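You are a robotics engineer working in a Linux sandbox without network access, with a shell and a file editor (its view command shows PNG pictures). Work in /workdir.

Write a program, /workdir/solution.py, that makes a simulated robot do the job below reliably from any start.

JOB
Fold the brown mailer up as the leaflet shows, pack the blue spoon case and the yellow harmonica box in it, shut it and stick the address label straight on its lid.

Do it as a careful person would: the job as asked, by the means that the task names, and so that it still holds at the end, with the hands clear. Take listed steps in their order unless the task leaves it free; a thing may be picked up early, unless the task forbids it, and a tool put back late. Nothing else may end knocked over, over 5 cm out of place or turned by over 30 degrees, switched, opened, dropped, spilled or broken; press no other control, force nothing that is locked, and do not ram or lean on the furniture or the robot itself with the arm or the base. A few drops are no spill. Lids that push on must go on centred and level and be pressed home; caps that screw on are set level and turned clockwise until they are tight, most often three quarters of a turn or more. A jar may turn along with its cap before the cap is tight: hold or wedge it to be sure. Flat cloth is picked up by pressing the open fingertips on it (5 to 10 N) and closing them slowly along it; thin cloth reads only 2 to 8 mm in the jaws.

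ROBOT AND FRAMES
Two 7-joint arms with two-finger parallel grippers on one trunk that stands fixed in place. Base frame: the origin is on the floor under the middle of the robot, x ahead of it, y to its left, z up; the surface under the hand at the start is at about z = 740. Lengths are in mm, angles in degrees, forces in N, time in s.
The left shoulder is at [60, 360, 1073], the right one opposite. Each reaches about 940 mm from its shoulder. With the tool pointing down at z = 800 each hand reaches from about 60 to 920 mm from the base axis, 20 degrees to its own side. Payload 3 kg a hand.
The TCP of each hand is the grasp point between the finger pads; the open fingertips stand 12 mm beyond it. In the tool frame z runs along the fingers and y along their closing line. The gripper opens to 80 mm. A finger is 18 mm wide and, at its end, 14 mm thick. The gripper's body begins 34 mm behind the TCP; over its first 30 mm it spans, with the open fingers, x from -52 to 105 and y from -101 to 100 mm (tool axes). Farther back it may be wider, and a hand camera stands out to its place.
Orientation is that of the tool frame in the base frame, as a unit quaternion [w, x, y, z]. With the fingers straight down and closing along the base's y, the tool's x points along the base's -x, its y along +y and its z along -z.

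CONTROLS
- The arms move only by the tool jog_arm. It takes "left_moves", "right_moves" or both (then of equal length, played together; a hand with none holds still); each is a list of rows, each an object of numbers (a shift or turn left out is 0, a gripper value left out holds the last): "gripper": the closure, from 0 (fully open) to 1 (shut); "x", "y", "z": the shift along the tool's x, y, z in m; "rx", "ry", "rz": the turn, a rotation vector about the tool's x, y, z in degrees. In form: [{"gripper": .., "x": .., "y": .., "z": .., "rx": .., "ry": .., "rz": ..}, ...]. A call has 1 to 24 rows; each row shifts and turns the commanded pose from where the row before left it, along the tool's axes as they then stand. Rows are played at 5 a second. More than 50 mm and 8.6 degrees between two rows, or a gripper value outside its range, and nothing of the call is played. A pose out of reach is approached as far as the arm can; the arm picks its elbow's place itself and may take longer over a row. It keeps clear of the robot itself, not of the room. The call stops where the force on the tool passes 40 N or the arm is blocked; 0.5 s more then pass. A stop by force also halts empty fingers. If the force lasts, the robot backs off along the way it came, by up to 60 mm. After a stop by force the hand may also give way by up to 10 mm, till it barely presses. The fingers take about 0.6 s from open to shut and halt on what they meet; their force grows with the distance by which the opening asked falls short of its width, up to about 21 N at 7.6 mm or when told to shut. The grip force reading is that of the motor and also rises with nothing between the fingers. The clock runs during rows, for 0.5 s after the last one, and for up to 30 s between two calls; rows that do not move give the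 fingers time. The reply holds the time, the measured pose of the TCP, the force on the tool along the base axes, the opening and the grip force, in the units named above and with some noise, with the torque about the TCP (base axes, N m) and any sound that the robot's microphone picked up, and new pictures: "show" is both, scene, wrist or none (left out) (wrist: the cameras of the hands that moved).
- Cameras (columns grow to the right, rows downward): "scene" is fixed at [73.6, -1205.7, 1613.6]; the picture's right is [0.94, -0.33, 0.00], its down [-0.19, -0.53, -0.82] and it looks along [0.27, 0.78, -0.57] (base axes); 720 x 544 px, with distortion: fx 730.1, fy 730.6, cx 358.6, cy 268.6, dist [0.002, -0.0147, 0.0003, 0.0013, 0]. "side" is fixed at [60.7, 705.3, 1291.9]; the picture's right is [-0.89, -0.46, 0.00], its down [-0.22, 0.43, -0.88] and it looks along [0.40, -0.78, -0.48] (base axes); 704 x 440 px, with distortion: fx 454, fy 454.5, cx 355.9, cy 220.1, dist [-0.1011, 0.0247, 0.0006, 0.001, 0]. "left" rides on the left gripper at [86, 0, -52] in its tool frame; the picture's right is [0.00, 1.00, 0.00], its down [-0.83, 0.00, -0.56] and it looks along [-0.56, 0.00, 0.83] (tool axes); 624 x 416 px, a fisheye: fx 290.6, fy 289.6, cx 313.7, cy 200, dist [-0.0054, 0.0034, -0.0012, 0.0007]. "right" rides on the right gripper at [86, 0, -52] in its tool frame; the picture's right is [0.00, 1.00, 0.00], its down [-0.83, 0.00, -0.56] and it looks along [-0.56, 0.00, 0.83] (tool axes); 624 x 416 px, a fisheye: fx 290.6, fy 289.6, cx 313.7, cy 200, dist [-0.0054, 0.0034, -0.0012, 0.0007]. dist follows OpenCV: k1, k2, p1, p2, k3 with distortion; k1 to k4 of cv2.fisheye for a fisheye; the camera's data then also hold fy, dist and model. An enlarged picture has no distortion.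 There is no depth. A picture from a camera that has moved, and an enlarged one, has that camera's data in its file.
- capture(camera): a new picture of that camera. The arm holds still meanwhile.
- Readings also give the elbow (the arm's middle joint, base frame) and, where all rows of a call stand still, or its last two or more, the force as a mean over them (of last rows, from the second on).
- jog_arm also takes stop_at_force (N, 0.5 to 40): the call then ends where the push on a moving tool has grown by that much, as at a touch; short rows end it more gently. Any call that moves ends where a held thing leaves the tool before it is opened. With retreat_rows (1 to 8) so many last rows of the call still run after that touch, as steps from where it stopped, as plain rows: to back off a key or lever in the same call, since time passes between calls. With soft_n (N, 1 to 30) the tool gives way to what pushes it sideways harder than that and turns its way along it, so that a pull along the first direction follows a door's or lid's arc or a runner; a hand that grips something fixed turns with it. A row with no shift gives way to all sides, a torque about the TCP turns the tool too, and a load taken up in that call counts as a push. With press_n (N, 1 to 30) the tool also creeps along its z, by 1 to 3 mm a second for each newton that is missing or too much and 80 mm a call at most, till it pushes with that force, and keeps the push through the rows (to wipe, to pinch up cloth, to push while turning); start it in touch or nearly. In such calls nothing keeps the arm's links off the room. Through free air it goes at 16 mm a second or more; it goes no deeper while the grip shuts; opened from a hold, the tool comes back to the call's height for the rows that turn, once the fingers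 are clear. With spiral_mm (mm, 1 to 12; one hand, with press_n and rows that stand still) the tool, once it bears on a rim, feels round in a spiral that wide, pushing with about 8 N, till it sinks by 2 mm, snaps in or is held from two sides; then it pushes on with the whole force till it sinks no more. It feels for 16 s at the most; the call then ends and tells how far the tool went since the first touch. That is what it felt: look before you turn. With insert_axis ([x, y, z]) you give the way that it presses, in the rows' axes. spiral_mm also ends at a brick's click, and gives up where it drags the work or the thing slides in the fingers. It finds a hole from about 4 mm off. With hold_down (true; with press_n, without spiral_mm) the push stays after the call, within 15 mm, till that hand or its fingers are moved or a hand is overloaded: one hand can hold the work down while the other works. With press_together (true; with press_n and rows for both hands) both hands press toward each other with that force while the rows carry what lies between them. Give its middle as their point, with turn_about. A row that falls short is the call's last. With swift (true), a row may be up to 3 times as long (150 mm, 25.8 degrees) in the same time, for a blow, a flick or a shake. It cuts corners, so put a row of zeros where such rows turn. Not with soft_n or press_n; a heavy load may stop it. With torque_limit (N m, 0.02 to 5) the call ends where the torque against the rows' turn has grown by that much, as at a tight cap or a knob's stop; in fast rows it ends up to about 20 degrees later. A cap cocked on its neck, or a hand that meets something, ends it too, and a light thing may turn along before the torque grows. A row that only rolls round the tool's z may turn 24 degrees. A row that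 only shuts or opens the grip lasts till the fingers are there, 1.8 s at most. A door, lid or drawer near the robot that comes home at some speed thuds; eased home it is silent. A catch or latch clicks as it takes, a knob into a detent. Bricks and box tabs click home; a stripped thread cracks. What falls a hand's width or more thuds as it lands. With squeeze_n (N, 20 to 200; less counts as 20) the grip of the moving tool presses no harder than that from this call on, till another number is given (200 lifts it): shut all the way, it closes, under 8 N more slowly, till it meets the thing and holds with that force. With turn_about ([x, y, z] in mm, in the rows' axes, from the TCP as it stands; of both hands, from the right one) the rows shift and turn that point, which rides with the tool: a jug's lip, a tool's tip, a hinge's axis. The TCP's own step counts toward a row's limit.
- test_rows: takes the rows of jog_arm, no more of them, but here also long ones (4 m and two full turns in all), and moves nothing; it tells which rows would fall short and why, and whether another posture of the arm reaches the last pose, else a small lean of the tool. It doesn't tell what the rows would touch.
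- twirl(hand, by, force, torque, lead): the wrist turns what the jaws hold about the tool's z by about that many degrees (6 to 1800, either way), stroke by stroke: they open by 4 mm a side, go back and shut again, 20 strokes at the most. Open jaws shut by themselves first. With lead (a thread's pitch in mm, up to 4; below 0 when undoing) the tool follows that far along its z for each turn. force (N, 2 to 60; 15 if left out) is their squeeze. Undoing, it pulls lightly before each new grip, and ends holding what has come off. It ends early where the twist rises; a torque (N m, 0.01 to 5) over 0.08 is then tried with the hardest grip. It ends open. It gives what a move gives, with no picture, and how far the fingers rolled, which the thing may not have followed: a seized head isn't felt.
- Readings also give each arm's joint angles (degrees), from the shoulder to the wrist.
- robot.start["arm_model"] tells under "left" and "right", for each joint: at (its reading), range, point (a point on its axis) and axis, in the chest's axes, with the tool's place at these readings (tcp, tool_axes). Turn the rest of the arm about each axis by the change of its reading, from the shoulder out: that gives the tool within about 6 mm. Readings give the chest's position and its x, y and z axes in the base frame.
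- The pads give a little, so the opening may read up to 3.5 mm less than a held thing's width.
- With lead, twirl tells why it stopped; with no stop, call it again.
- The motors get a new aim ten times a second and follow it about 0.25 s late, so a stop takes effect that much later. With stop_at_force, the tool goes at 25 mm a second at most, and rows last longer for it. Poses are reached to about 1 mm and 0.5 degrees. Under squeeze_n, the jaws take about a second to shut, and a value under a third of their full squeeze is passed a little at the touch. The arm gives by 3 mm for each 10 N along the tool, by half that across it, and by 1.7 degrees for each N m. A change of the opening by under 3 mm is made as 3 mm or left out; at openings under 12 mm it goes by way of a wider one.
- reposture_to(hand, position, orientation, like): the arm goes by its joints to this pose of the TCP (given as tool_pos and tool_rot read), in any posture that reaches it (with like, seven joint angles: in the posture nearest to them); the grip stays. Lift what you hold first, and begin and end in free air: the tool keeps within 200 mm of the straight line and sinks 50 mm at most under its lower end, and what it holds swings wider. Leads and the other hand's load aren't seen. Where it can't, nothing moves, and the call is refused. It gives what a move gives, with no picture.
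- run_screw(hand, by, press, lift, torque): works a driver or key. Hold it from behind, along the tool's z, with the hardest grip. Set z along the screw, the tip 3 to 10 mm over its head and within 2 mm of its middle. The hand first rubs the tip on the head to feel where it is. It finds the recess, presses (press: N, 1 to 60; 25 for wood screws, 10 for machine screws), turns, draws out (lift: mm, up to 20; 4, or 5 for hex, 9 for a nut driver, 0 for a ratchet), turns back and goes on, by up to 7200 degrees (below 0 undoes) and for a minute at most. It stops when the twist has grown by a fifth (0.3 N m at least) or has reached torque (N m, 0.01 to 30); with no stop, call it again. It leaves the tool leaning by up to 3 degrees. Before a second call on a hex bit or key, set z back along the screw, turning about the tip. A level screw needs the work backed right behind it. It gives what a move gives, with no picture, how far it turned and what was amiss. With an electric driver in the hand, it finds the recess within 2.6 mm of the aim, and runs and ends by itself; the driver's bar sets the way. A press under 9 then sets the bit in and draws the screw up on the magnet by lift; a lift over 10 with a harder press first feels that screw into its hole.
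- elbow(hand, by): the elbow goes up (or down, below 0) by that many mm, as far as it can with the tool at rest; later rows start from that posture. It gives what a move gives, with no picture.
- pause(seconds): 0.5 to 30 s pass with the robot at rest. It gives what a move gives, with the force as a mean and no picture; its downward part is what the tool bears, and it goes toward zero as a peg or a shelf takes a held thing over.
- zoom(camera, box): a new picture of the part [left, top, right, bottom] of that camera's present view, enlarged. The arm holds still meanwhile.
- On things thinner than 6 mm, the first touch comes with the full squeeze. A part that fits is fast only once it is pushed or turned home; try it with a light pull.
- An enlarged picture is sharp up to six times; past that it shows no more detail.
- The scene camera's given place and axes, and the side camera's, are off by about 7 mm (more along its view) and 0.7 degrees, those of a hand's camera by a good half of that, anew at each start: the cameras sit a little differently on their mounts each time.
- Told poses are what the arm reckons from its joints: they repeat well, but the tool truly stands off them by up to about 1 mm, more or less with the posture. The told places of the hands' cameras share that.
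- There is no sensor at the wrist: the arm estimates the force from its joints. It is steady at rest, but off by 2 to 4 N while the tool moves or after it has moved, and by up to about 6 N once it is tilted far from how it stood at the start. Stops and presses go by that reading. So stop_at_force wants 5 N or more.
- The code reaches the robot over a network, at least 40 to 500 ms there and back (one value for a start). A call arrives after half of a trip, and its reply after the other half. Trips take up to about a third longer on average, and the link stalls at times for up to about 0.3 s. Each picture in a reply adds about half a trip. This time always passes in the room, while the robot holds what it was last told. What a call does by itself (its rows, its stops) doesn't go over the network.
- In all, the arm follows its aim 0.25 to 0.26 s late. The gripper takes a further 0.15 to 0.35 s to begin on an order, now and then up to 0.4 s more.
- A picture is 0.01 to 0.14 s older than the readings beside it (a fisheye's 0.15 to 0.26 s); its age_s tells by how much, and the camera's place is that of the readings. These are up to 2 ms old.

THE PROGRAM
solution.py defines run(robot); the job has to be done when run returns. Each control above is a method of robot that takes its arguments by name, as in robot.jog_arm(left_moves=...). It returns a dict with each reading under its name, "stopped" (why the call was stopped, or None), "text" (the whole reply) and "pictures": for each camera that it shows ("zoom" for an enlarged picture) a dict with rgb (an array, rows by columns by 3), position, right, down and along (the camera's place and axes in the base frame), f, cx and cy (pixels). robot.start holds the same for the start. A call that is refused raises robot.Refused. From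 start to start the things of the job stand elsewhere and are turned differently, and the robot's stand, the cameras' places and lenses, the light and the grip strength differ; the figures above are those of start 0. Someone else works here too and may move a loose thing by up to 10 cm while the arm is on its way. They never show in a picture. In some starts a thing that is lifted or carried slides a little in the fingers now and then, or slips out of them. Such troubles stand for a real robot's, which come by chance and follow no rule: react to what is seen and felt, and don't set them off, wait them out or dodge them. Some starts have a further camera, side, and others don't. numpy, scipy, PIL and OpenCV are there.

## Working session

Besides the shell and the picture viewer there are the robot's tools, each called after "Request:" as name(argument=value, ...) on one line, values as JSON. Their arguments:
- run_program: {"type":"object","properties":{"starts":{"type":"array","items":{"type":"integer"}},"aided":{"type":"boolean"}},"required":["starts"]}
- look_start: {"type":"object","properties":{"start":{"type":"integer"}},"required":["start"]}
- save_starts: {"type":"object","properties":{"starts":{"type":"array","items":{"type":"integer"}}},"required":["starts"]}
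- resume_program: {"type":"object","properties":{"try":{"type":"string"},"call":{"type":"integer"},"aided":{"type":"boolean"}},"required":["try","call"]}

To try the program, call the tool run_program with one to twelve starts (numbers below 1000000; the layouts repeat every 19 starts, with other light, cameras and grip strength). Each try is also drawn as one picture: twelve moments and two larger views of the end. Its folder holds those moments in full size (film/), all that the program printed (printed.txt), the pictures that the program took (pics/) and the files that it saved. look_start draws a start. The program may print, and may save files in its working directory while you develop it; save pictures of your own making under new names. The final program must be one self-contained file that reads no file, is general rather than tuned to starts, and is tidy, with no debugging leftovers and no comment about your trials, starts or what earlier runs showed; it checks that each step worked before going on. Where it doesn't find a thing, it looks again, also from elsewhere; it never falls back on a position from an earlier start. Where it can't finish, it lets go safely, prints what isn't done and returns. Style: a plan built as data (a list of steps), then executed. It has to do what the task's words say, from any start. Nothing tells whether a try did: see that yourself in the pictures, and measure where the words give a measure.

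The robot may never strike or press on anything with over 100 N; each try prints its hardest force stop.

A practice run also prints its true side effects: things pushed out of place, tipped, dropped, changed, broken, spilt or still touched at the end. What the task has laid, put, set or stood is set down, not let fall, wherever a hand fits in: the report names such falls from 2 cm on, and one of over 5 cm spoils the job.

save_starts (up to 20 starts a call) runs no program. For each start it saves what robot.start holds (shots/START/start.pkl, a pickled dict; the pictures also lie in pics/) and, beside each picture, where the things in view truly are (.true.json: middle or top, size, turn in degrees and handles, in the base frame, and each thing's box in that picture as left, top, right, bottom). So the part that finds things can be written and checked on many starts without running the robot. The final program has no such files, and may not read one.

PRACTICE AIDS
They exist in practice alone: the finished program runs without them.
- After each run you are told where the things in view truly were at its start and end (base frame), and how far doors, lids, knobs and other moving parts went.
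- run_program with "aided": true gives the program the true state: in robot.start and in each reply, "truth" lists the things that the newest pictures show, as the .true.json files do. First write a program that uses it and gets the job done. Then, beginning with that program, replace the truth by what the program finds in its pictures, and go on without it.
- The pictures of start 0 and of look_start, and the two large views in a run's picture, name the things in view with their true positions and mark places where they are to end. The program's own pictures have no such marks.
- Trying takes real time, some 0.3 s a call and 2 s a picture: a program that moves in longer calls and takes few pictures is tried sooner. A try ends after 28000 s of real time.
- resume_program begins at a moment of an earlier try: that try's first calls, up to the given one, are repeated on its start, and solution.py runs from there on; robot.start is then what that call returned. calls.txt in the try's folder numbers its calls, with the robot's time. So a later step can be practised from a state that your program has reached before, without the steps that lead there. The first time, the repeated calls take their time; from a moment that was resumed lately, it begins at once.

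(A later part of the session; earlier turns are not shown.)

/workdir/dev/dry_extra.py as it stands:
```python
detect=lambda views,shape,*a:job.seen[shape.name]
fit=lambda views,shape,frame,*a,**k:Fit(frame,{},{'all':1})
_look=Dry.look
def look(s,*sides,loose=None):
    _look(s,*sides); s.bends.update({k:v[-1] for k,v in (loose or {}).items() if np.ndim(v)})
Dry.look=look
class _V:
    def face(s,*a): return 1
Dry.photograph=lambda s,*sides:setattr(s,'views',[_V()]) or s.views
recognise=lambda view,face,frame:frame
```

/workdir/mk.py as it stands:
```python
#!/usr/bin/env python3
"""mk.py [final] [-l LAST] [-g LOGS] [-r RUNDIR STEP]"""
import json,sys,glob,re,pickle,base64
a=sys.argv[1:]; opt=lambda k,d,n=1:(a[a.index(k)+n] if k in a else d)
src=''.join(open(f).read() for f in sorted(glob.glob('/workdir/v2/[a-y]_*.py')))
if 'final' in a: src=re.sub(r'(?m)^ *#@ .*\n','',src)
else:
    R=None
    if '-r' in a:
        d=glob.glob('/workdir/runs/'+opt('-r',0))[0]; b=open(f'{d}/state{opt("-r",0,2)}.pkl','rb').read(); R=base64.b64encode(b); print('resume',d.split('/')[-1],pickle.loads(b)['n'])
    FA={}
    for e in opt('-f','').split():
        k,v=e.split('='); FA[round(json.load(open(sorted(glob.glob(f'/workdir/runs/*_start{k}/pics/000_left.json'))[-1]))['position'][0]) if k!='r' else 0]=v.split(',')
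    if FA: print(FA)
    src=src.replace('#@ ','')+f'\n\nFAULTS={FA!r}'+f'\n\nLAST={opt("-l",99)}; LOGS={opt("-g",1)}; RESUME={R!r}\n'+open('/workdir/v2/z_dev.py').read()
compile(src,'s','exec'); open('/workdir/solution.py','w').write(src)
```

```bash
cd /workdir && cat v2/f_pack.py v2/g_close.py v2/h_plan.py
```

```text
# ---------------------------------------------------------------- the lid

LID_AT_REST = 25    # how far over level the lid stands once it has been laid back
LID_HELD = 5        # and how far while its wings are folded
OPEN_LID = {"lid": 8, "tuck": 12}
ANY_OPEN_LID = {"lid": (0, -20, -42, -65), "tuck": (0, 20, 42, 64)}
ANY_LID = {"lid": (-65, -35, -5, 25, 55, 90), "tuck": (64, 64, 70, 75, 80, 90)}


def lid_frame(box, rise):
    """The mailer's frame turned with the lid, which stands `rise` over level behind the box."""
    return box.tipped((0, 64, HINGE), u=rise)


def tuck_grip(box, side, rise, slope, width=0, out=0):
    """The jaws along the tuck flap, which stands `slope` over level."""
    flap = lid_frame(box, rise).tipped((0, 188.7, HINGE), u=slope - rise - 90)
    return flap.tool(side, (52, 188.7, HINGE + 36 + out), 0, (8, 0), width, TCP)


def take_tuck(job, side, slope):
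    rise = 90 + job.bends["lid"]
    job.travel({side: tuck_grip(job.box, side, rise, slope, 70, 45)}, 210)
    job.go(side, tuck_grip(job.box, side, rise, slope, 70), step=15)
    job.grip(side, 0)
    job.wait(0.5)
    job.holds[side] = "tuck"
    #@ job.log('tuck')
    require(1.5 < job.pose(side).width < 6, "the tuck flap is not in the jaws")
    return rise


def lay_lid_back(job):
    """Bend the lid far back, out of the way of the hands; that also creases its tuck flap."""
    carry(job, RIGHT, job.site(BOX_ROOM, 470, 0))
    rise = take_tuck(job, LEFT, 90)
    job.go(LEFT, *(tuck_grip(job.box, LEFT, a, 92) for a in span(rise, -22, 6)))
    job.wait(2)
    #@ job.log('back')
    job.go(LEFT, *(tuck_grip(job.box, LEFT, a, 92) for a in span(-22, LID_HELD, 6)))
    require(1.5 < job.pose(LEFT).width < 6, "the tuck flap has slipped out of the jaws")


def fold_wing(job, side):
    """The other hand holds the lid level by its tuck flap; this one folds the wing far over."""
    release(job, side)
    if job.holds[-side] != "tuck":
        rise = take_tuck(job, -side, 92)
        job.go(-side, *(tuck_grip(job.box, -side, a, 92) for a in span(rise, LID_HELD, 5)))
    lid, wing = lid_frame(job.box, LID_HELD), NAME[side] + " wing"

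    def finger(u, z, lean=35):
        return lid.tool(side, (u, 142, HINGE + z), 0, (lean, 0), 0, (-9, 0, TIP))

    def fold(a):
        return finger(*arc((92, 0), 39, a), np.interp(a, [45, 110, 160], [35, 25, 5]))

    job.travel({side: finger(160, 30)}, 130)
    job.go(side, finger(155, -22), finger(128, -22), step=12)
    job.go(side, finger(127, 0), finger(122, 26), step=6)
    job.go(side, *map(fold, span(45, 160, 8)))
    job.wait(3)
    #@ job.log('wing')
    job.go(side, *map(fold, span(150, 70, 10)), finger(160, 80, 25))
    job.bends[wing] = 95
    release(job, -side)
    job.look(loose=OPEN_LID)
    require(job.shows({wing: 95}, {wing: 30}), f"the {wing} does not stand")


# ---------------------------------------------------------------- packing

def hold_rim(job, side):
    """Steady the box under a fingertip on its side wall."""
    hold = job.box.tool(side, (99.5, -44, RIM), 0, (38, 0), 0, (9, 0, TIP))
    if job.holds[side] != "rim" or np.linalg.norm(job.pose(side).p - hold.p) > 5:
        job.travel({side: hold._replace(p=hold.p + 25 * UP)}, 120)
        job.press({side: hold}, 9)
        job.holds[side] = "rim"


def over(frame, height, width=80):
    """The left hand above a thing that lies along the frame's u."""
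    return frame.at(0, 0, 0, wrap(frame.yaw + 60, 180) - 60 - frame.yaw).tool(LEFT, (0, 0, height), 0, width=width)


def pick(job, shape):
    """Take one of the goods near its top, so that the hand will clear the box's rim; gives the pose of the grip."""
    for _ in range(3):
        place = find(job, shape, LEFT, TRAY, lambda place: over(place, 110))
        job.go(LEFT, over(place, shape.height + 20, shape.width + 22))
        close = fit(job.photograph(LEFT), shape, place, loose={"z": 3}, reaches=(12, 8, 5, 3))
        #@ print('      close support %.2f' % close.support['all'], place.local(close.frame.origin)); job.spotted(shape, close.frame)
        if close.support["all"] > 0.15 and close.frame.near(place, 10, 6):
            break
    grip = over(place, shape.height - 12, shape.width + 22)
    job.go(LEFT, grip, step=12)
    job.grip(LEFT, 0)
    job.wait(0.5)
    #@ job.log('got', 0)
    require(has(job, shape), f"{shape.name} is not in the jaws")
    job.holds[LEFT] = shape.name
    return grip


def has(job, shape):
    return abs(job.pose(LEFT).width - shape.width + 1) < 4


def pack(job, shape, v):
    """Set one of the goods down on the box's floor, at v."""
    if job.holds[RIGHT] != "rim":
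        release(job, RIGHT)
    job.look(loose=OPEN_LID)
    hold_rim(job, RIGHT)
    grip = pick(job, shape)

    def inside(z, width=0, out=0):
        return job.box.tool(LEFT, (out, v, BOARD + shape.height - 12 + z), 0, width=width)

    try:
        job.go(LEFT, job.shifted(LEFT, 25 * UP), step=10)
        job.travel({LEFT: inside(75, out=250)}, 90)
        job.go(LEFT, inside(75), step=30)
        job.go(LEFT, inside(25), step=10)
        job.go(LEFT, inside(3), step=5)
        #@ job.log('down')
        require(has(job, shape), f"{shape.name} has slipped out of the jaws")
    except Trouble:
        if has(job, shape):
            job.travel({LEFT: grip._replace(width=0)}, 110, step=15)
        raise
    job.holds[LEFT] = None
    job.grip(LEFT, shape.width + 5)
    job.go(LEFT, inside(20, None), step=8)
    job.go(LEFT, inside(85, None), step=15)
    #@ job.log('put'); job.spotted(shape, job.box)


def push_back(job, shape, v):
    """Slide what lies in the box to v, to make room for the fingers."""
    def fingers(v, z):
        return job.box.tool(LEFT, (0, v, z), 0, width=0)

    end = v - shape.width / 2 - 13
    job.look(loose=OPEN_LID)
    hold_rim(job, RIGHT)
    job.travel({LEFT: fingers(-31, 80)}, 105)
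    job.go(LEFT, fingers(-31, 70))
    job.go(LEFT, fingers(-31, 19), step=10)
    job.go(LEFT, fingers(end, 19), step=4)
    #@ job.log('pushed')
    job.go(LEFT, fingers(end - 6, 19), fingers(end - 6, 100), step=15)
    #@ job.log('up'); job.spotted(shape, job.box)


# ---------------------------------------------------------------- shutting

def crease_tuck(job):
    """Bring the lid up by its tuck flap, and bend the flap well in on the way."""
    if job.bends["lid"] > -40:
        return
    release(job, RIGHT)
    job.look(loose=OPEN_LID)
    hold_rim(job, LEFT)
    rise = take_tuck(job, RIGHT, 92)

    def raised(a, width=0, out=0):
        return tuck_grip(job.box, RIGHT, a, np.interp(a, [25, 100], [92, 150]), width, out)

    job.go(RIGHT, *map(raised, span(rise, 100, 5)))
    job.wait(2)
    #@ job.log('100')
    job.go(RIGHT, *map(raised, span(100, 70, 5)))
    job.grip(RIGHT, 60)
    job.go(RIGHT, raised(70, 60, 50))
    job.holds[RIGHT] = None
    job.look(loose={"lid": (-65, -40, -18), "tuck": (64, 60, 55)})
    require(job.bends["lid"] > -40, "the lid has not come up")


# The back finger's way with the lid: the lid's angle, the finger's distance from its edge, and its slant to it.
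LID_WAY = [(-40, 15, 85), (-20, 15, 70), (0, 15, 50), (15, 22, 38), (30, 30, 25), (44, 47, 14), (54, 47, 14)]


def shut(job):
    """The right hand takes the lid and its tuck flap between its fingers, and steers the flap into the box;
    the left one steadies the box, and then backs it."""
    box = job.box

    def astride(v, z, width, lean=0):
        return box.tool(RIGHT, (10, v, z), 0, (5, lean), width, (0, -width / 2, TIP))

    def on_lid(past, inset, slant, width):
        """The back finger on the lid, which stands `past` beyond upright; the front one before the flap."""
        v, z = arc((64, HINGE), 124.7 - inset, 90 + past)
        return astride(v + 1.4 * cos(past), z + 1.4 * sin(past), width, 90 - past - slant)

    def backstop(v, z, u=30):
        return box.tool(LEFT, (u, v, z), 90, (0, 38), 80, (-9, 0, TIP))

    hold_rim(job, LEFT)
    way = [entry for entry in LID_WAY[:-1] if entry[0] > job.bends["lid"] - 14] or LID_WAY[-1:]
    first, past = on_lid(*way[0], 80), way[-1][0]
    behind = first._replace(p=first.p + box.R @ (0, 35 * cos(way[0][0]), 35 * max(sin(way[0][0]), 0)))
    job.travel({RIGHT: behind._replace(p=behind.p - 48 * behind.R[:, 2])}, 235)
    job.go(RIGHT, behind, step=12)
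    job.go(RIGHT, *(on_lid(*entry, 80) for entry in way), step=6)
    #@ job.log('44')
    job.go(RIGHT, *(on_lid(past, 47, 14 + 22 * part, 80 - 34 * part) for part in span(0, 1, 0.1)))
    #@ job.log('folded')
    job.go(LEFT, job.shifted(LEFT, 8 * UP), box.tool(LEFT, (160, -44, 90), 0, (38, 0), 0), step=10)
    job.holds[LEFT] = None
    job.move({LEFT: [box.tool(LEFT, (170, 130, 90), 0, (30, 0), 0)], RIGHT: [on_lid(54, 47, 36, 46)]})
    job.go(LEFT, *job.swing(LEFT, job.aim[LEFT], backstop(130, 60, 70)), backstop(110, 45))
    job.go(LEFT, backstop(66, 42), step=5)
    #@ job.log('stop')
    job.go(RIGHT, *(on_lid(a, 47, 36, 43) for a in span(54, 75, 2)))
    #@ job.log('75')
    job.go(RIGHT, *(on_lid(75 + 5 * part, 47, 36 - 30 * part, 46 + 14 * part) for part in span(0, 1, 0.1)))
    job.go(RIGHT, astride(-10, 80, 40), astride(-36, 82, 0), step=10)
    #@ job.log('sprung')
    job.go(RIGHT, astride(-36, 59.5, 0), step=1.5)
    job.wait(2)
    #@ job.log('pressed')
    job.move({RIGHT: [astride(-36, 130, 0)], LEFT: [backstop(110, 80)]}, step=10)
    job.look(loose={"lid": (55, 90), "tuck": (80, 90)})
    require(job.bends["lid"] > 82, "the lid has sprung open")
    job.bends.update({"lid": 90, "tuck": 90})


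# ---------------------------------------------------------------- the label

LABEL_PLACE = 20    # the leaflet shows the label upright, this far right of the lid's middle


def label_grip(label, side, u, z, width, lean):
    """The jaws from the side over the label's free end, the lower fingertip at u, z."""
    return label.tool(side, (u, -37, z), -90, (lean, 0), width, (0, width / 2, TIP))


def label_spot(job):
    return job.box.at(LABEL_PLACE, 1, RIM - 0.8)


def label_on_lid(job):
    """Where the last pictures show the label on the lid, or None."""
    found = fit(job.views, LABEL, label_spot(job), loose={"z": 2}, reaches=(20, 12, 8, 5, 3, 3))
    #@ print('      on lid %.2f' % found.support['all'], label_spot(job).local(found.frame.origin), '%.1f' % wrap(found.frame.yaw - job.box.yaw))
    return found.frame if found.support["all"] > 0.5 else None


def peel_label(job):
    """Take the label off its feeder, with the hand that has room for it."""
    label = upright(find(job, LABEL, RIGHT, FEEDER, lambda place: upright(place).tool(RIGHT, (0, 50, 125), -90, width=80)))
    job.face = job.views[0].face(label, -3)
    wrist = label.world((190, -37, 0))
    side = RIGHT if math.hypot(wrist[0] - 60, wrist[1] + 360) > 325 else LEFT
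    if side == LEFT:
        job.travel({RIGHT: Pose(np.array([450.0, -640.0, TABLE + 360]), attitude(-135), 80)}, 260)

    def jaws(u, z, width):
        return label_grip(label, side, u, z, width, 48)

    job.travel({side: jaws(60, 45, 30)}, 190)
    job.go(side, jaws(45, 9, 30), jaws(17, 3, 30), step=8)
    job.go(side, *(jaws(17, 3 + (30 - width) * 0.2, width) for width in span(24, 0, 6)))
    job.holds[side] = "label"
    #@ job.log('pinch')
    job.go(side, jaws(10, 35, 0), jaws(5, 60, 0), step=3)
    job.go(side, jaws(5, 95, 0))
    #@ job.log('peeled')


def lay_label(job):
    """One hand lays the label's free edge on the lid, and the other pins it there."""
    if "label" not in job.holds.values():
        job.look()
        if job.face is not None and label_on_lid(job):
            return
        peel_label(job)
    side = LEFT if job.holds[LEFT] == "label" else RIGHT

    def jaws(u, z, v=0):
        return label_grip(label_spot(job).at(side * 5, v), side, u, z, 0, 32)

    def pin(v, z):
        return label_spot(job).tool(-side, (4, v, z), 90, (0, 35), 26, (9, 0, TIP))

    job.travel({side: jaws(-7, 58)}, 170)
    job.look()
    job.go(side, jaws(-7, 58))
    spot = label_spot(job)
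    job.travel({-side: spot.tool(-side, (130, 30, 110), 0, (10, 0), 80)}, 150)
    hanging = spot.at(-side * 11, 0, 36.5).tipped((0, 0, 0), v=-side * 61)
    seen = recognise(job.photograph(-side)[0], job.face, hanging)
    #@ job.spotted(LABEL, hanging)
    if not seen:
        job.holds[side] = None
        raise Trouble("the label is not in the jaws")
    level = seen.carry(jaws(-7, 58), hanging)

    def trued(u, z, width=0, v=0):
        return Pose(level.p + jaws(u, z, v).p - jaws(-7, 58).p, level.R, width)

    job.go(side, level)
    job.go(-side, spot.tool(-side, (200, 100, 90), 0, (10, 0)))
    job.go(-side, *job.swing(-side, job.aim[-side], pin(120, 70)))
    #@ job.log('over')
    job.go(side, trued(-7, 44), trued(3, 36), trued(9, 24), step=2)
    #@ job.log('laid'); job.spotted(LABEL, spot)
    job.go(-side, pin(36, 35), pin(36, 10), step=12)
    job.press({-side: pin(36, 0)}, 10)
    job.grip(side, 8)
    job.holds[side] = None
    job.go(side, trued(16, 22, 8, -28), step=2)
    #@ job.log('away'); job.spotted(LABEL, spot)
    job.move({side: [trued(30, 40, 8, -35), trued(160, 90, 8, -35)], -side: [pin(36, 8), pin(36, 40)]}, step=15)
    job.look()
    require(label_on_lid(job), "the label does not lie on the lid")


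def press_label(job):
    """Press the label on all over, and see that it and the lid lie as they should."""
    label = label_on_lid(job)
    require(label, "the label does not lie on the lid")
    u, v, _ = job.box.local(label.origin)
    spot = job.box.at(u, v, RIM - 2.3)

    def dab(u, v, z):
        return spot.tool(RIGHT, (u, v, z + v * 0.026), 0, width=0)

    job.travel({LEFT: spot.tool(LEFT, (220, 0, 230), 0), RIGHT: dab(0, 0, 10)}, 110)
    for u, v in itertools.product((-24, -8, 8, 24), (33, 0, -33)):
        job.go(RIGHT, *(dab(u, v, z) for z in (5, 5, 0, -3, -3, -3, 5)))
    job.go(RIGHT, job.shifted(RIGHT, 60 * UP))
    job.look(loose={"lid": (55, 90), "tuck": (80, 90)})
    require(job.bends["lid"] > 82, "the lid has sprung open")
    label = label_on_lid(job)
    #@ job.spotted(LABEL, label_spot(job))
    require(label and abs(wrap(label.yaw - job.box.yaw)) < 5, "the label does not lie straight on the lid")


# ---------------------------------------------------------------- the plan

# A step that fails is tried again, after a fresh look at the mailer and at the creases named in `loose`.
Step = namedtuple("Step", "name action arguments loose tries", defaults=((), None, 3))

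PLAN = [
    Step("survey the table", survey),
    Step("lay the blank square", lay_square, tries=5),
    Step("raise the front wall", raise_front, (), {"front": (0, 16, 50, 88)}),
    Step("crease the back wall", crease_back, (), SEESAW),
    Step("raise the back wall", raise_back, (), SEESAW),
    Step("turn in the right ears", fold_ears, (RIGHT,), HANGING_LID),
    Step("turn in the left ears", fold_ears, (LEFT,), HANGING_LID),
    Step("fold the right side", fold_first_side, (), {**any_side(RIGHT), "back": (50, 50, 52, 55, 85)}),
    Step("fold the left side", fold_second_side, (), any_side(LEFT)),
    Step("lay the lid back", lay_lid_back, (), ANY_OPEN_LID),
    Step("fold the right wing", fold_wing, (RIGHT,), ANY_OPEN_LID),
    Step("fold the left wing", fold_wing, (LEFT,), ANY_OPEN_LID),
    Step("pack the spoon case", pack, (SPOON_CASE, 9), OPEN_LID),
    Step("push it to the back", push_back, (SPOON_CASE, 41), OPEN_LID),
    Step("pack the harmonica box", pack, (HARMONICA_BOX, -17), OPEN_LID),
    Step("crease the tuck flap", crease_tuck, (), ANY_LID),
    Step("shut the lid", shut, (), ANY_LID),
    Step("lay the label on the lid", lay_label),
    Step("press it on", press_label, tries=2),
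]


def let_go(job, keep=()):
    """Open what is shut on anything not named in `keep`, and draw both hands back, or else straight up."""
    job.settle(NAME)
    for side in NAME:
        for way in (-job.aim[side].R[:, 2], UP):
            try:
                if job.holds[side] not in keep:
                    if job.holds[side] != "rim":
                        job.grip(side, min(job.pose(side).width + 20, 80))
                    job.holds[side] = None
                if job.pose(side).p[2] < TABLE + 220:
                    job.go(side, job.shifted(side, 70 * way), job.shifted(side, 70 * way + (0, -50 * side, 30)), step=10)
                break
            except Trouble as trouble:
                print(f"the {NAME[side]} hand could not draw back: {trouble}")


def run(robot):
    job = Job(robot)
    for number, step in enumerate(PLAN):
        #@ if job.begin(number, step): continue
        for attempt in range(step.tries):
            try:
                if attempt and job.box:
                    job.look(loose=step.loose)
                step.action(job, *step.arguments)
                break
            except Trouble as trouble:
                print(f"{step.name}: {trouble}")
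                #@ job.failed()
                let_go(job, keep=["label"] if attempt + 1 < step.tries else [])
        else:
            print("Not done:", "; ".join(rest.name for rest in PLAN[number:]))
            return
    #@ job.begin(len(PLAN), None)
    print("The mailer is folded, packed, shut and labelled.")
```

```bash
cd /workdir && cat v2/z_dev.py; cat dev/dry.py; ls runs | tail -15; cat ed.py
```

```text
import json, pickle, base64, traceback
from PIL import Image
np.set_printoptions(precision=1, suppress=True, linewidth=170)
import builtins
def print(*a):
    with open('log.txt', 'a') as f: builtins.print(*a, file=f)
    t = str(a[0])
    if not t.startswith(('[', '==', '  ')): builtins.print(t[:110])
TRUE = {'the spoon case': 'blue spoon case', 'the harmonica box': 'yellow harmonica box', 'the label': 'address label'}
def ab(k):
    k = k.replace('brown mailer ', '').replace('outer wall', 'wall').replace('wall top', 'top').replace('inner wall', 'inner').replace('lid wing', 'wing').replace('tuck flap', 'tuck').replace('front wall', 'front').replace('back wall', 'back').split()
    return ''.join(w[0] for w in k[:-1]) + k[-1][:4]
class Job(Job):
    KEEP = 'aim trims holds locked box bends clear seen face truth prev n'.split()
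    def __init__(s, robot):
        super().__init__(robot); s.truth = {}; s.prev = {}; s.n = 0; s.first = 0; s.note(robot.start); s.k = 0; s.faults = set(FAULTS.get(round(float(robot.start['pictures']['left']['position'][0])), ())) if not RESUME else set(FAULTS.get(0, ()))
        if RESUME:
            st = pickle.loads(base64.b64decode(RESUME)); s.first = st.pop('step')
            def frame(a):
                if a is None: return None
                f = Frame(0, 0, 0); f.origin, f.R = a; return f
            st['aim'] = {k: Pose(*a) for k, a in st['aim'].items()}; st['box'] = frame(st['box']); st['seen'] = {k: frame(a) for k, a in st['seen'].items()}
            st['clear'] = np.unpackbits(st['clear'])[:GRID[..., 0].size].reshape(GRID.shape[:2]) > 0
            s.__dict__.update(st)
    def begin(s, number, step):
        if number < s.first or number > LAST + 1: return True
        s.k = number
        if number > 0:
            st = {k: getattr(s, k) for k in s.KEEP}; raw = lambda f: f and (f.origin, f.R)
            st.update(step=number, aim={k: tuple(a) for k, a in s.aim.items()}, box=raw(s.box), seen={k: raw(f) for k, f in s.seen.items()}, clear=np.packbits(s.clear))
            pickle.dump(st, open(f'state{number}.pkl', 'wb'))
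        if number > LAST or not step: return True
        print(f'== {number} {step.name} (call {s.n}, {s.state["time"]:.0f} s)', s.shoved())
    def shoved(s):
        o = ''
        for k, t in s.truth.items():
            if any(w in k for w in ('tray', 'feeder', 'leaflet')):
                now = np.r_[t['centre'][:2], t['yaw']]; d = now - s.prev.setdefault('at ' + k, now)
                if np.abs(d).max() > 3: o += f' SHOVED {k} {d}'; s.prev['at ' + k] = now
        return o
    def note(s, r):
        t = r.get('truth')
        if t:
            if isinstance(t, dict): t = t.get('things', t)
            for x in t: s.truth[x['name']] = dict(x, n=s.n)
    def call(s, control, **a):
        r = super().call(control, **a); s.n += 1; s.note(r)
        extra = [l for l in r['text'].split('\n') if l.strip() and not l.startswith(('truth', 'time:', 'left_', 'right_', 'chest ', 'left joints', 'right joints', 'stops so far'))]
        if extra and control not in ('capture', 'zoom', 'elbow'): print(f'  TEXT[{s.n}]', ' | '.join(extra)[:160])
        with open('trace.jsonl', 'a') as f:
            f.write(json.dumps([s.n, control, [t.name + ':' + str(t.lineno) for t in traceback.extract_stack()[-5:-1]]] + [[s.state.get(h + k) for k in ('_tool_pos', '_tool_rot', '_contact_force', '_width', '_joint angles')] for h in NAME.values()], default=lambda x: x.tolist()) + '\n')
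        return r
    def changes(s):
        now = {ab(k): v['now'] for k, v in s.truth.items() if 'now' in v}
        d = {k: v for k, v in now.items() if abs(v - s.prev.get(k, 0)) > (0.9 if k[1:] in ('top', 'inne') else 2.5)}; s.prev.update(d)
        o = ' '.join(f'{k}={v:.0f}' for k, v in d.items()); m = s.truth.get('brown mailer')
        if m and s.box and m['n'] > s.n - 3: o = 'box(%.0f %.0f %.0f|%.0f|%s) ' % (*s.box.local(np.array(m['centre'], float)), wrap(m['yaw'] - s.box.yaw), m.get('tilt')) + o
        return o
    def log(s, tag, pic=1):
        if pic and LOGS:
            for c in ('scene', 'side')[:LOGS]:
                try: s.robot.start['pictures'][c] if not RESUME else 0; s.call('capture', camera=c)
                except (Trouble, KeyError): pass
        F = s.box
        print(f'[{s.n}] {tag:7s}', *[NAME[h][0].upper() + '(%.0f %.0f %.0f)F(%.0f %.0f %.0f)w%.0f q%.0f,%.0f,%.0f' % (*F.local(s.pose(h).p), *F.R.T @ s.force(h), s.pose(h).width, *s.joints(h)[[2, 4, 5]]) for h in NAME], s.changes())
        if f'{s.k}:{tag}' in s.faults: s.faults.remove(f'{s.k}:{tag}'); raise Trouble('INJECTED ' + tag)
    def fitted(s, r):
        keep, s.box = s.box, r.frame
        print(f'[{s.n}] look    sup {r.support["all"]:.2f}/{s.merit(r):.2f} moved(%.0f %.0f|%.1f)' % (*keep.local(r.frame.origin)[:2], wrap(r.frame.yaw - keep.yaw)), *[f'{ab(k)}~{v:.0f}' for k, v in r.bends.items() if abs(v - s.bends.get(k, 0)) > .5], '|', s.changes()); s.box = keep
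        s.overlay(MAILER, r)
    def overlay(s, shape, r):
        for view in s.views:
            im = np.ascontiguousarray(view.lens['rgb']).copy()
            for l in shape.loops(r.frame, r.bends, view.eye): cv2.polylines(im, [np.round(view.pixels(l) * 8).astype(np.int32)], True, (255, 0, 255), 1, cv2.LINE_AA, 3)
            Image.fromarray(im).save(f'fit{s.n:03d}{NAME[view.side][0]}.jpg', quality=88)
        pickle.dump(dict(views=[(v.lens, v.side) for v in s.views], trims=s.trims, frame=(r.frame.origin, r.frame.R), bends=r.bends, truth=s.truth, shape=shape.name), open(f'fit{s.n:03d}.pkl', 'wb'))
    def spotted(s, shape, F):
        t = s.truth.get(TRUE[shape.name])
        print(f'[{s.n}] {shape.name}', 'NOT FOUND' if not F else t and 'off (%.1f %.1f %.1f|%.1f) tilt %s' % (*F.local(np.array(t['centre'], float)), wrap(t['yaw'] - F.yaw, 180), t.get('tilt')) or F.origin)
        if F: s.overlay(shape, Fit(F, {}, {}))
    def save_map(s): Image.fromarray(np.uint8(s.clear.T[::-1, ::-1]) * 255).save('map.png')
    def failed(s):
        print('   at', [t.name + ':' + str(t.lineno) for t in traceback.extract_tb(__import__('sys').exc_info()[2])][1:4])
        if s.box: s.log('FAILED')
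"""dry.py first last [trials] [x y]: play the plan's steps on a fake robot; worst clearances per line"""
import sys; A=sys.argv[1:]; __name__='x'
exec(open('/workdir/dev/arm.py').read())
SRC=''.join(open(f).read() for f in sorted(glob.glob('/workdir/v2/[a-y]_*.py'))).split('\n')
first,last=int(A[0]),int(A[1]); trials=int(A[2]) if len(A)>2 else 2; OFF=np.array([float(a) for a in A[3:5]] or [0,0])
SKIP=('move','go','call','run','<module>','travel','press','grip','wait','rise','raise_elbow','jog_arm','play','note','<genexpr>','<listcomp>')
import os; Q=float(os.environ.get('Q',30)); worst={}; require=lambda *a:None
def swivel(side,pose,q3,q):
    for a in span(q[2],q3,5): q=solve(side,pose,a,q)
    return q
class Fake:
    Refused=KeyError
    def __init__(s,rng):
        s.rng=rng; s.q={'left':np.array([21.6,-2.2,6.3,125.6,.3,56.6,27.8]),'right':np.array([1.4,-31.4,4.6,149.3,2.7,62.1,4.1])}
        s.T={h:kin.fk(h,q) for h,q in s.q.items()}; s.w=dict(left=80,right=80); s.on=False; s.start=s.reply()
    def reply(s):
        r=dict(stopped=None,text='',time=0)
        for h,(p,R) in s.T.items():
            x,y,z,w=Rotation.from_matrix(R).as_quat(); r.update({h+'_tool_pos':p,h+'_tool_rot':[w,x,y,z],h+'_width':s.w[h],h+'_contact_force':[0,0,0],h+'_joint angles':s.q[h],h+'_grasp_force':0})
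        return r
    def note(s,where):
        if not s.on: return
        g=gap(s.q['left'],s.q['right']); key=(s.step,where)
        if g[0]<worst.get(key,(999,))[0]: worst[key]=(*g,*(np.round(q[[2,4,5]]).astype(int).tolist() for q in s.q.values()))
    def jog_arm(s,**a):
        where=[(t.lineno,t.name) for t in traceback.extract_stack() if t.name not in SKIP and t.filename=='<string>'][-1]
        rows={h:a[h+'_moves'] for h in s.q if h+'_moves' in a}
        for i in range(len(next(iter(rows.values())))):
            for h,rr in rows.items():
                r=rr[i]; p,R=s.T[h]; s.T[h]=p+R@[r['x'],r['y'],r['z']]*1000,R@turn(r['rx'],r['ry'],r['rz'])
                if 'gripper' in r: s.w[h]=80*(1-r['gripper'])
                if s.on:
                    s.q[h],e=kin.ik(h,s.q[h],*s.T[h],n=12)
                    if e>3: worst[(s.step,where,'reach')]=(-round(e),h,np.round(s.q[h]).tolist())
            s.note(where)
        return s.reply()
    def elbow(s,hand,by): return s.reply()
    def pause(s,seconds): return s.reply()
class Dry(Job):
    def raise_elbow(s,side):
        r=s.robot
        if r.on and not 0<r.q[NAME[side]][2]<50: r.q[NAME[side]]=swivel(side,s.aim[side],np.clip(r.q[NAME[side]][2],0,35),r.q[NAME[side]])
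    def untwist(s,side,goal):
        r=s.robot
        if r.on: r.q[NAME[side]]=solve(side,s.aim[side],Q+r.rng.uniform(-8,8))
    def photograph(s,*sides): return []
    def look(s,*sides,loose=None,**k):
        sides=sides or [side for side in NAME if not s.holds[side]]; s.rise({side:watching(s.box,side) for side in sides})
    def shows(s,*a,**k): return True
    def site(s,patches,x,y): return Frame(x+OFF[0],y+OFF[1],SQUARE)
    def route(s,goal): return [s.box.toward(goal,p) for p in (.25,.5,.75,1)]
    def press(s,poses,n): s.move({k:[p] for k,p in poses.items()})
exec(open('/workdir/dev/dry_extra.py').read())
for t in range(trials):
    r=Fake(np.random.default_rng(t)); job=Dry(r); job.box=Frame(425+OFF[0],-40+OFF[1],SQUARE); job.bends={k:0 for k in MAILER.panels}
    job.seen={SPOON_CASE.name:Frame(450,380,-100,TRAY),HARMONICA_BOX.name:Frame(450,290,-100,TRAY),LABEL.name:Frame(480,-450,-90,FEEDER)}
    for n,step in enumerate(PLAN[:last+1]):
        if n==0: continue
        if n==first:
            r.on=True
            for side in NAME: r.q[NAME[side]]=solve(side,job.aim[side],Q)
        r.step=n; step.action(job,*step.arguments)
if os.environ.get('S'):
    best={}
    for k,v in sorted(worst.items()):
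        if not str(v[1]).startswith('hand') or not str(v[2]).startswith('hand'): best[k[0]]=min(best.get(k[0],999),v[0])
    print(Q,best,[k[:2] for k in worst if len(k)>2])
else:
  for k,v in sorted(worst.items()):
    if v[0]<float(os.environ.get('T',35)): print(k[0],k[1][1],SRC[k[1][0]-1].strip()[:50],'|',*v)
089_start62
089_start65
089_start68
090_start50
090_start51
090_start52
090_start53
090_start54
090_start55
090_start56
090_start57
090_start59
090_start62
090_start65
090_start68
import glob
def rep(old,new,count=1):
    hits=[f for f in glob.glob('/workdir/v2/*.py') if old in open(f).read()]
    assert len(hits)==1,(len(hits),old[:70])
    s=open(hits[0]).read(); assert count==0 or s.count(old)==count,(s.count(old),old[:70]); open(hits[0],'w').write(s.replace(old,new))
def cut(start,end,new):
    hits=[f for f in glob.glob('/workdir/v2/*.py') if start in open(f).read()]
    assert len(hits)==1,(len(hits),start[:70])
    s=open(hits[0]).read(); a=s.index(start); b=s.index(end,a+1) if end else len(s); open(hits[0],'w').write(s[:a]+new+s[b:])
```

```bash
cd /workdir && ./mk.py -g 0 -f "50=7:astride,8:shut,16:75 52=7:250,8:rolled 53=9:back,12:down,15:100,17:peeled 54=10:wing,13:pushed,16:folded,17:laid" && time T=20 python3 dev/dry.py 5 6 1 2>&1 | tail -20
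```

```text
{448: ['7:astride', '8:shut', '16:75'], 498: ['7:250', '8:rolled'], 482: ['9:back', '12:down', '15:100', '17:peeled'], 474: ['10:wing', '13:pushed', '16:folded', '17:laid']}
real	0m0.815s
user	0m0.946s
sys	0m0.065s
```

Request:
run_program(starts=[56,58,60,61,63,64,66,67,50,52,53,54], aided=true)

```text
start 56: the program ran to its end; ended at 753 s after 426 calls; force stops 0; side effects: none; picture: runs/091_start56/film.png
truly, at the start (base frame, mm): brown mailer middle [486.0, -87.0, 741.0], turned -66.0 degrees; blue spoon case middle [509.0, 349.0, 756.0], turned -132.0 degrees; brown mailer inside top [490.0, -85.0, 743.0], turned -66.0 degrees; yellow harmonica box middle [572.0, 287.0, 757.0], turned -139.0 degrees; address label middle [558.0, -388.0, 815.0], turned -93.0 degrees; brown mailer right outer wall middle [541.0, -208.0, 741.0], turned to 0.0 degrees (shut 90.0, open 0.0); brown mailer right wall top middle [555.0, -238.0, 741.0], turned to 0.0 degrees (shut 90.0, open 0.0); brown mailer right front ear middle [455.0, -242.0, 741.0], turned to -0.0 degrees (shut 90.0, open 0.0); brown mailer right inner wall middle [568.0, -267.0, 741.0], turned to 0.0 degrees (shut 90.0, open 0.0); brown mailer right back ear middle [623.0, -166.0, 741.0], turned to 0.0 degrees (shut 90.0, open 0.0); label feeder middle [593.0, -389.0, 777.0], turned -93.0 degrees; brown mailer front wall middle [401.0, -125.0, 741.0], turned to 0.0 degrees (shut 90.0, open 0.0); sold tray middle [540.0, 318.0, 745.0], turned -135.0 degrees; brown mailer back wall middle [571.0, -48.0, 741.0], turned to -0.0 degrees (shut 90.0, open 0.0); brown mailer right lid wing middle [703.0, -113.0, 741.0], turned to 0.0 degrees (shut 90.0, open 0.0);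 brown mailer left lid wing middle [609.0, 94.0, 741.0], turned to 0.0 degrees (shut 90.0, open 0.0)
truly, at the end (base frame, mm): brown mailer middle [462.0, -2.0, 741.0], turned -89.0 degrees; blue spoon case middle [502.0, -5.0, 754.0], turned -88.0 degrees; brown mailer inside top [466.0, -2.0, 743.0], turned -89.0 degrees; yellow harmonica box middle [444.0, -4.0, 755.0], turned -88.0 degrees; address label middle [461.0, -20.0, 800.0], turned -87.0 degrees; brown mailer left wall top middle [460.0, 99.0, 801.0], turned to 89.4 degrees (shut 90.0, open 0.0); brown mailer right wall top middle [465.0, -102.0, 801.0], turned to 88.1 degrees (shut 90.0, open 0.0); brown mailer left lid wing middle [460.0, 89.0, 776.0], turned to 93.8 degrees (shut 90.0, open 0.0); brown mailer right lid wing middle [465.0, -92.0, 776.0], turned to 93.9 degrees (shut 90.0, open 0.0); brown mailer left outer wall middle [460.0, 102.0, 771.0], turned to 89.5 degrees (shut 90.0, open 0.0); brown mailer right outer wall middle [465.0, -105.0, 771.0], turned to 89.5 degrees (shut 90.0, open 0.0); brown mailer left inner wall middle [460.0, 95.0, 772.0], turned to 89.9 degrees (shut 90.0, open 0.0); brown mailer right inner wall middle [465.0, -98.0, 772.0], turned to 91.2 degrees (shut 90.0, open 0.0); brown mailer left back ear middle [495.0, 99.0, 769.0], turned to 89.6 degrees (shut 90.0, open 0.0); brown mailer right back ear middle [500.0, -101.0, 769.0], turned to 89.6 degrees (shut 90.0, open 0.0); brown mailer right front ear middle [429.0, -103.0, 770.0], turned to 89.6 degrees (shut 90.0, open 0.0)
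truly, parts that move: brown mailer right outer wall turns from 90 (shut) to 0 (open) degrees: 0 at the start, 0 to 90.4 on the way, 89.5 at the end; brown mailer right wall top turns from 90 (shut) to 0 (open) degrees: 0 at the start, 0 to 98.8 on the way, 88.1 at the end; brown mailer right front ear turns from 90 (shut) to 0 (open) degrees: -0 at the start, -43.1 to 157.3 on the way, 89.6 at the end; brown mailer right inner wall turns from 90 (shut) to 0 (open) degrees: 0 at the start, 0 to 108.9 on the way, 91.2 at the end; brown mailer right back ear turns from 90 (shut) to 0 (open) degrees: 0 at the start, 0 to 154.1 on the way, 89.6 at the end; brown mailer front wall turns from 90 (shut) to 0 (open) degrees: 0 at the start, 0 to 150.6 on the way, 89.8 at the end; brown mailer back wall turns from 90 (shut) to 0 (open) degrees: -0 at the start, -0.1 to 107.2 on the way, 90.6 at the end; brown mailer right lid wing turns from 90 (shut) to 0 (open) degrees: 0 at the start, -1.5 to 164.6 on the way, 93.9 at the end
The mailer is folded, packed, shut and labelled.

start 58: the program ran to its end; ended at 830 s after 455 calls; force stops 1, the hardest at 40 N; side effects: none; picture: runs/091_start58/film.png
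truly, at the start (base frame, mm): brown mailer middle [467.0, -89.0, 741.0], turned -38.0 degrees; blue spoon case middle [525.0, 376.0, 756.0], turned 158.0 degrees; brown mailer inside top [470.0, -86.0, 743.0], turned -38.0 degrees; yellow harmonica box middle [489.0, 296.0, 757.0], turned 151.0 degrees; address label middle [418.0, -453.0, 815.0], turned -110.0 degrees; brown mailer right inner wall middle [624.0, -211.0, 741.0], turned to 0.0 degrees (shut 90.0, open 0.0); brown mailer right wall top middle [599.0, -191.0, 741.0], turned to 0.0 degrees (shut 90.0, open 0.0); brown mailer right outer wall middle [573.0, -171.0, 741.0], turned to 0.0 degrees (shut 90.0, open 0.0); brown mailer right front ear middle [513.0, -241.0, 741.0], turned to -0.0 degrees (shut 90.0, open 0.0); brown mailer left lid wing middle [492.0, 128.0, 741.0], turned to 0.0 degrees (shut 90.0, open 0.0); brown mailer right back ear middle [626.0, -95.0, 741.0], turned to 0.0 degrees (shut 90.0, open 0.0); sold tray middle [507.0, 336.0, 745.0], turned 155.0 degrees; brown mailer left back ear middle [422.0, 62.0, 741.0], turned to 0.0 degrees (shut 90.0, open 0.0); label feeder middle [451.0, -464.0, 777.0], turned -110.0 degrees; brown mailer front wall middle [410.0, -163.0, 741.0], turned to 0.0 degrees (shut 90.0, open 0.0); brown mailer tuck flap middle [635.0, 127.0, 741.0], turned to -0.0 degrees (shut 90.0, open 0.0)
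truly, at the end (base frame, mm): brown mailer middle [457.0, 1.0, 741.0], turned -89.0 degrees; blue spoon case middle [497.0, 6.0, 754.0], turned 91.0 degrees; brown mailer inside top [461.0, 1.0, 743.0], turned -89.0 degrees; yellow harmonica box middle [438.0, 1.0, 755.0], turned 91.0 degrees; address label middle [455.0, -21.0, 800.0], turned -87.0 degrees; brown mailer right wall top middle [458.0, -99.0, 801.0], turned to 87.7 degrees (shut 90.0, open 0.0); brown mailer left wall top middle [455.0, 102.0, 801.0], turned to 82.9 degrees (shut 90.0, open 0.0); brown mailer right lid wing middle [458.0, -90.0, 776.0], turned to 90.7 degrees (shut 90.0, open 0.0); brown mailer left lid wing middle [456.0, 93.0, 776.0], turned to 91.4 degrees (shut 90.0, open 0.0); brown mailer right outer wall middle [458.0, -102.0, 771.0], turned to 89.5 degrees (shut 90.0, open 0.0); brown mailer right inner wall middle [458.0, -95.0, 772.0], turned to 91.6 degrees (shut 90.0, open 0.0); brown mailer left outer wall middle [455.0, 105.0, 771.0], turned to 89.6 degrees (shut 90.0, open 0.0); brown mailer left inner wall middle [455.0, 98.0, 772.0], turned to 96.4 degrees (shut 90.0, open 0.0); brown mailer right back ear middle [493.0, -98.0, 769.0], turned to 89.6 degrees (shut 90.0, open 0.0); brown mailer left back ear middle [490.0, 102.0, 769.0], turned to 89.6 degrees (shut 90.0, open 0.0); brown mailer right front ear middle [422.0, -99.0, 770.0], turned to 89.6 degrees (shut 90.0, open 0.0)
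truly, parts that move: brown mailer right inner wall turns from 90 (shut) to 0 (open) degrees: 0 at the start, 0 to 109.7 on the way, 91.6 at the end; brown mailer right wall top turns from 90 (shut) to 0 (open) degrees: 0 at the start, 0 to 98.7 on the way, 87.7 at the end; brown mailer right outer wall turns from 90 (shut) to 0 (open) degrees: 0 at the start, 0 to 90.4 on the way, 89.5 at the end; brown mailer right front ear turns from 90 (shut) to 0 (open) degrees: -0 at the start, -48.2 to 155.6 on the way, 89.6 at the end; brown mailer left lid wing turns from 90 (shut) to 0 (open) degrees: 0 at the start, -1.5 to 160.1 on the way, 91.4 at the end; brown mailer right back ear turns from 90 (shut) to 0 (open) degrees: 0 at the start, 0 to 156.6 on the way, 89.6 at the end; brown mailer left back ear turns from 90 (shut) to 0 (open) degrees: 0 at the start, 0 to 153.9 on the way, 89.6 at the end; brown mailer front wall turns from 90 (shut) to 0 (open) degrees: 0 at the start, 0 to 152 on the way, 89.6 at the end
lay the blank square: stopped in row 5 (left hand): the force on the tool passed its limit at 40 N (the readin
The mailer is folded, packed, shut and labelled.

start 60: the program ran to its end; ended at 810 s after 427 calls; force stops 0; side effects: none; picture: runs/091_start60/film.png
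truly, at the start (base frame, mm): brown mailer middle [431.0, 33.0, 741.0], turned -118.0 degrees; blue spoon case middle [530.0, 390.0, 756.0], turned 94.0 degrees; brown mailer inside top [434.0, 31.0, 743.0], turned -118.0 degrees; yellow harmonica box middle [442.0, 388.0, 757.0], turned 87.0 degrees; address label middle [354.0, -429.0, 815.0], turned -58.0 degrees; sold tray middle [486.0, 389.0, 745.0], turned 91.0 degrees; brown mailer left inner wall middle [523.0, 208.0, 741.0], turned to 0.0 degrees (shut 90.0, open 0.0); brown mailer left wall top middle [508.0, 179.0, 741.0], turned to 0.0 degrees (shut 90.0, open 0.0); brown mailer left outer wall middle [493.0, 150.0, 741.0], turned to 0.0 degrees (shut 90.0, open 0.0); brown mailer left front ear middle [409.0, 189.0, 741.0], turned to -0.0 degrees (shut 90.0, open 0.0); brown mailer left back ear middle [572.0, 103.0, 741.0], turned to 0.0 degrees (shut 90.0, open 0.0); brown mailer right lid wing middle [543.0, -155.0, 741.0], turned to 0.0 degrees (shut 90.0, open 0.0); brown mailer lid middle [595.0, -54.0, 741.0], turned to 0.0 degrees (shut 90.0, open 0.0); brown mailer back wall middle [513.0, -11.0, 741.0], turned to -0.0 degrees (shut 90.0, open 0.0); brown mailer tuck flap middle [673.0, -95.0, 741.0], turned to -0.0 degrees (shut 90.0, open 0.0); brown mailer right back ear middle [452.0, -124.0, 741.0], turned to 0.0 degrees (shut 90.0, open 0.0)
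truly, at the end (base frame, mm): brown mailer middle [462.0, 3.0, 741.0], turned -89.0 degrees; blue spoon case middle [502.0, 4.0, 754.0], turned 92.0 degrees; brown mailer inside top [466.0, 3.0, 743.0], turned -89.0 degrees; yellow harmonica box middle [441.0, 0.0, 755.0], turned 92.0 degrees; address label middle [459.0, -17.0, 800.0], turned -87.0 degrees; brown mailer right wall top middle [464.0, -97.0, 801.0], turned to 87.2 degrees (shut 90.0, open 0.0); brown mailer left wall top middle [460.0, 103.0, 801.0], turned to 88.0 degrees (shut 90.0, open 0.0); brown mailer right lid wing middle [464.0, -89.0, 776.0], turned to 90.3 degrees (shut 90.0, open 0.0); brown mailer left lid wing middle [460.0, 94.0, 776.0], turned to 91.6 degrees (shut 90.0, open 0.0); brown mailer right outer wall middle [464.0, -100.0, 771.0], turned to 89.5 degrees (shut 90.0, open 0.0); brown mailer left outer wall middle [460.0, 107.0, 771.0], turned to 89.5 degrees (shut 90.0, open 0.0); brown mailer right inner wall middle [464.0, -93.0, 772.0], turned to 92.1 degrees (shut 90.0, open 0.0); brown mailer left inner wall middle [460.0, 99.0, 772.0], turned to 91.3 degrees (shut 90.0, open 0.0); brown mailer left back ear middle [495.0, 104.0, 769.0], turned to 89.6 degrees (shut 90.0, open 0.0); brown mailer right back ear middle [499.0, -96.0, 769.0], turned to 89.6 degrees (shut 90.0, open 0.0); brown mailer right front ear middle [429.0, -98.0, 770.0], turned to 89.6 degrees (shut 90.0, open 0.0)
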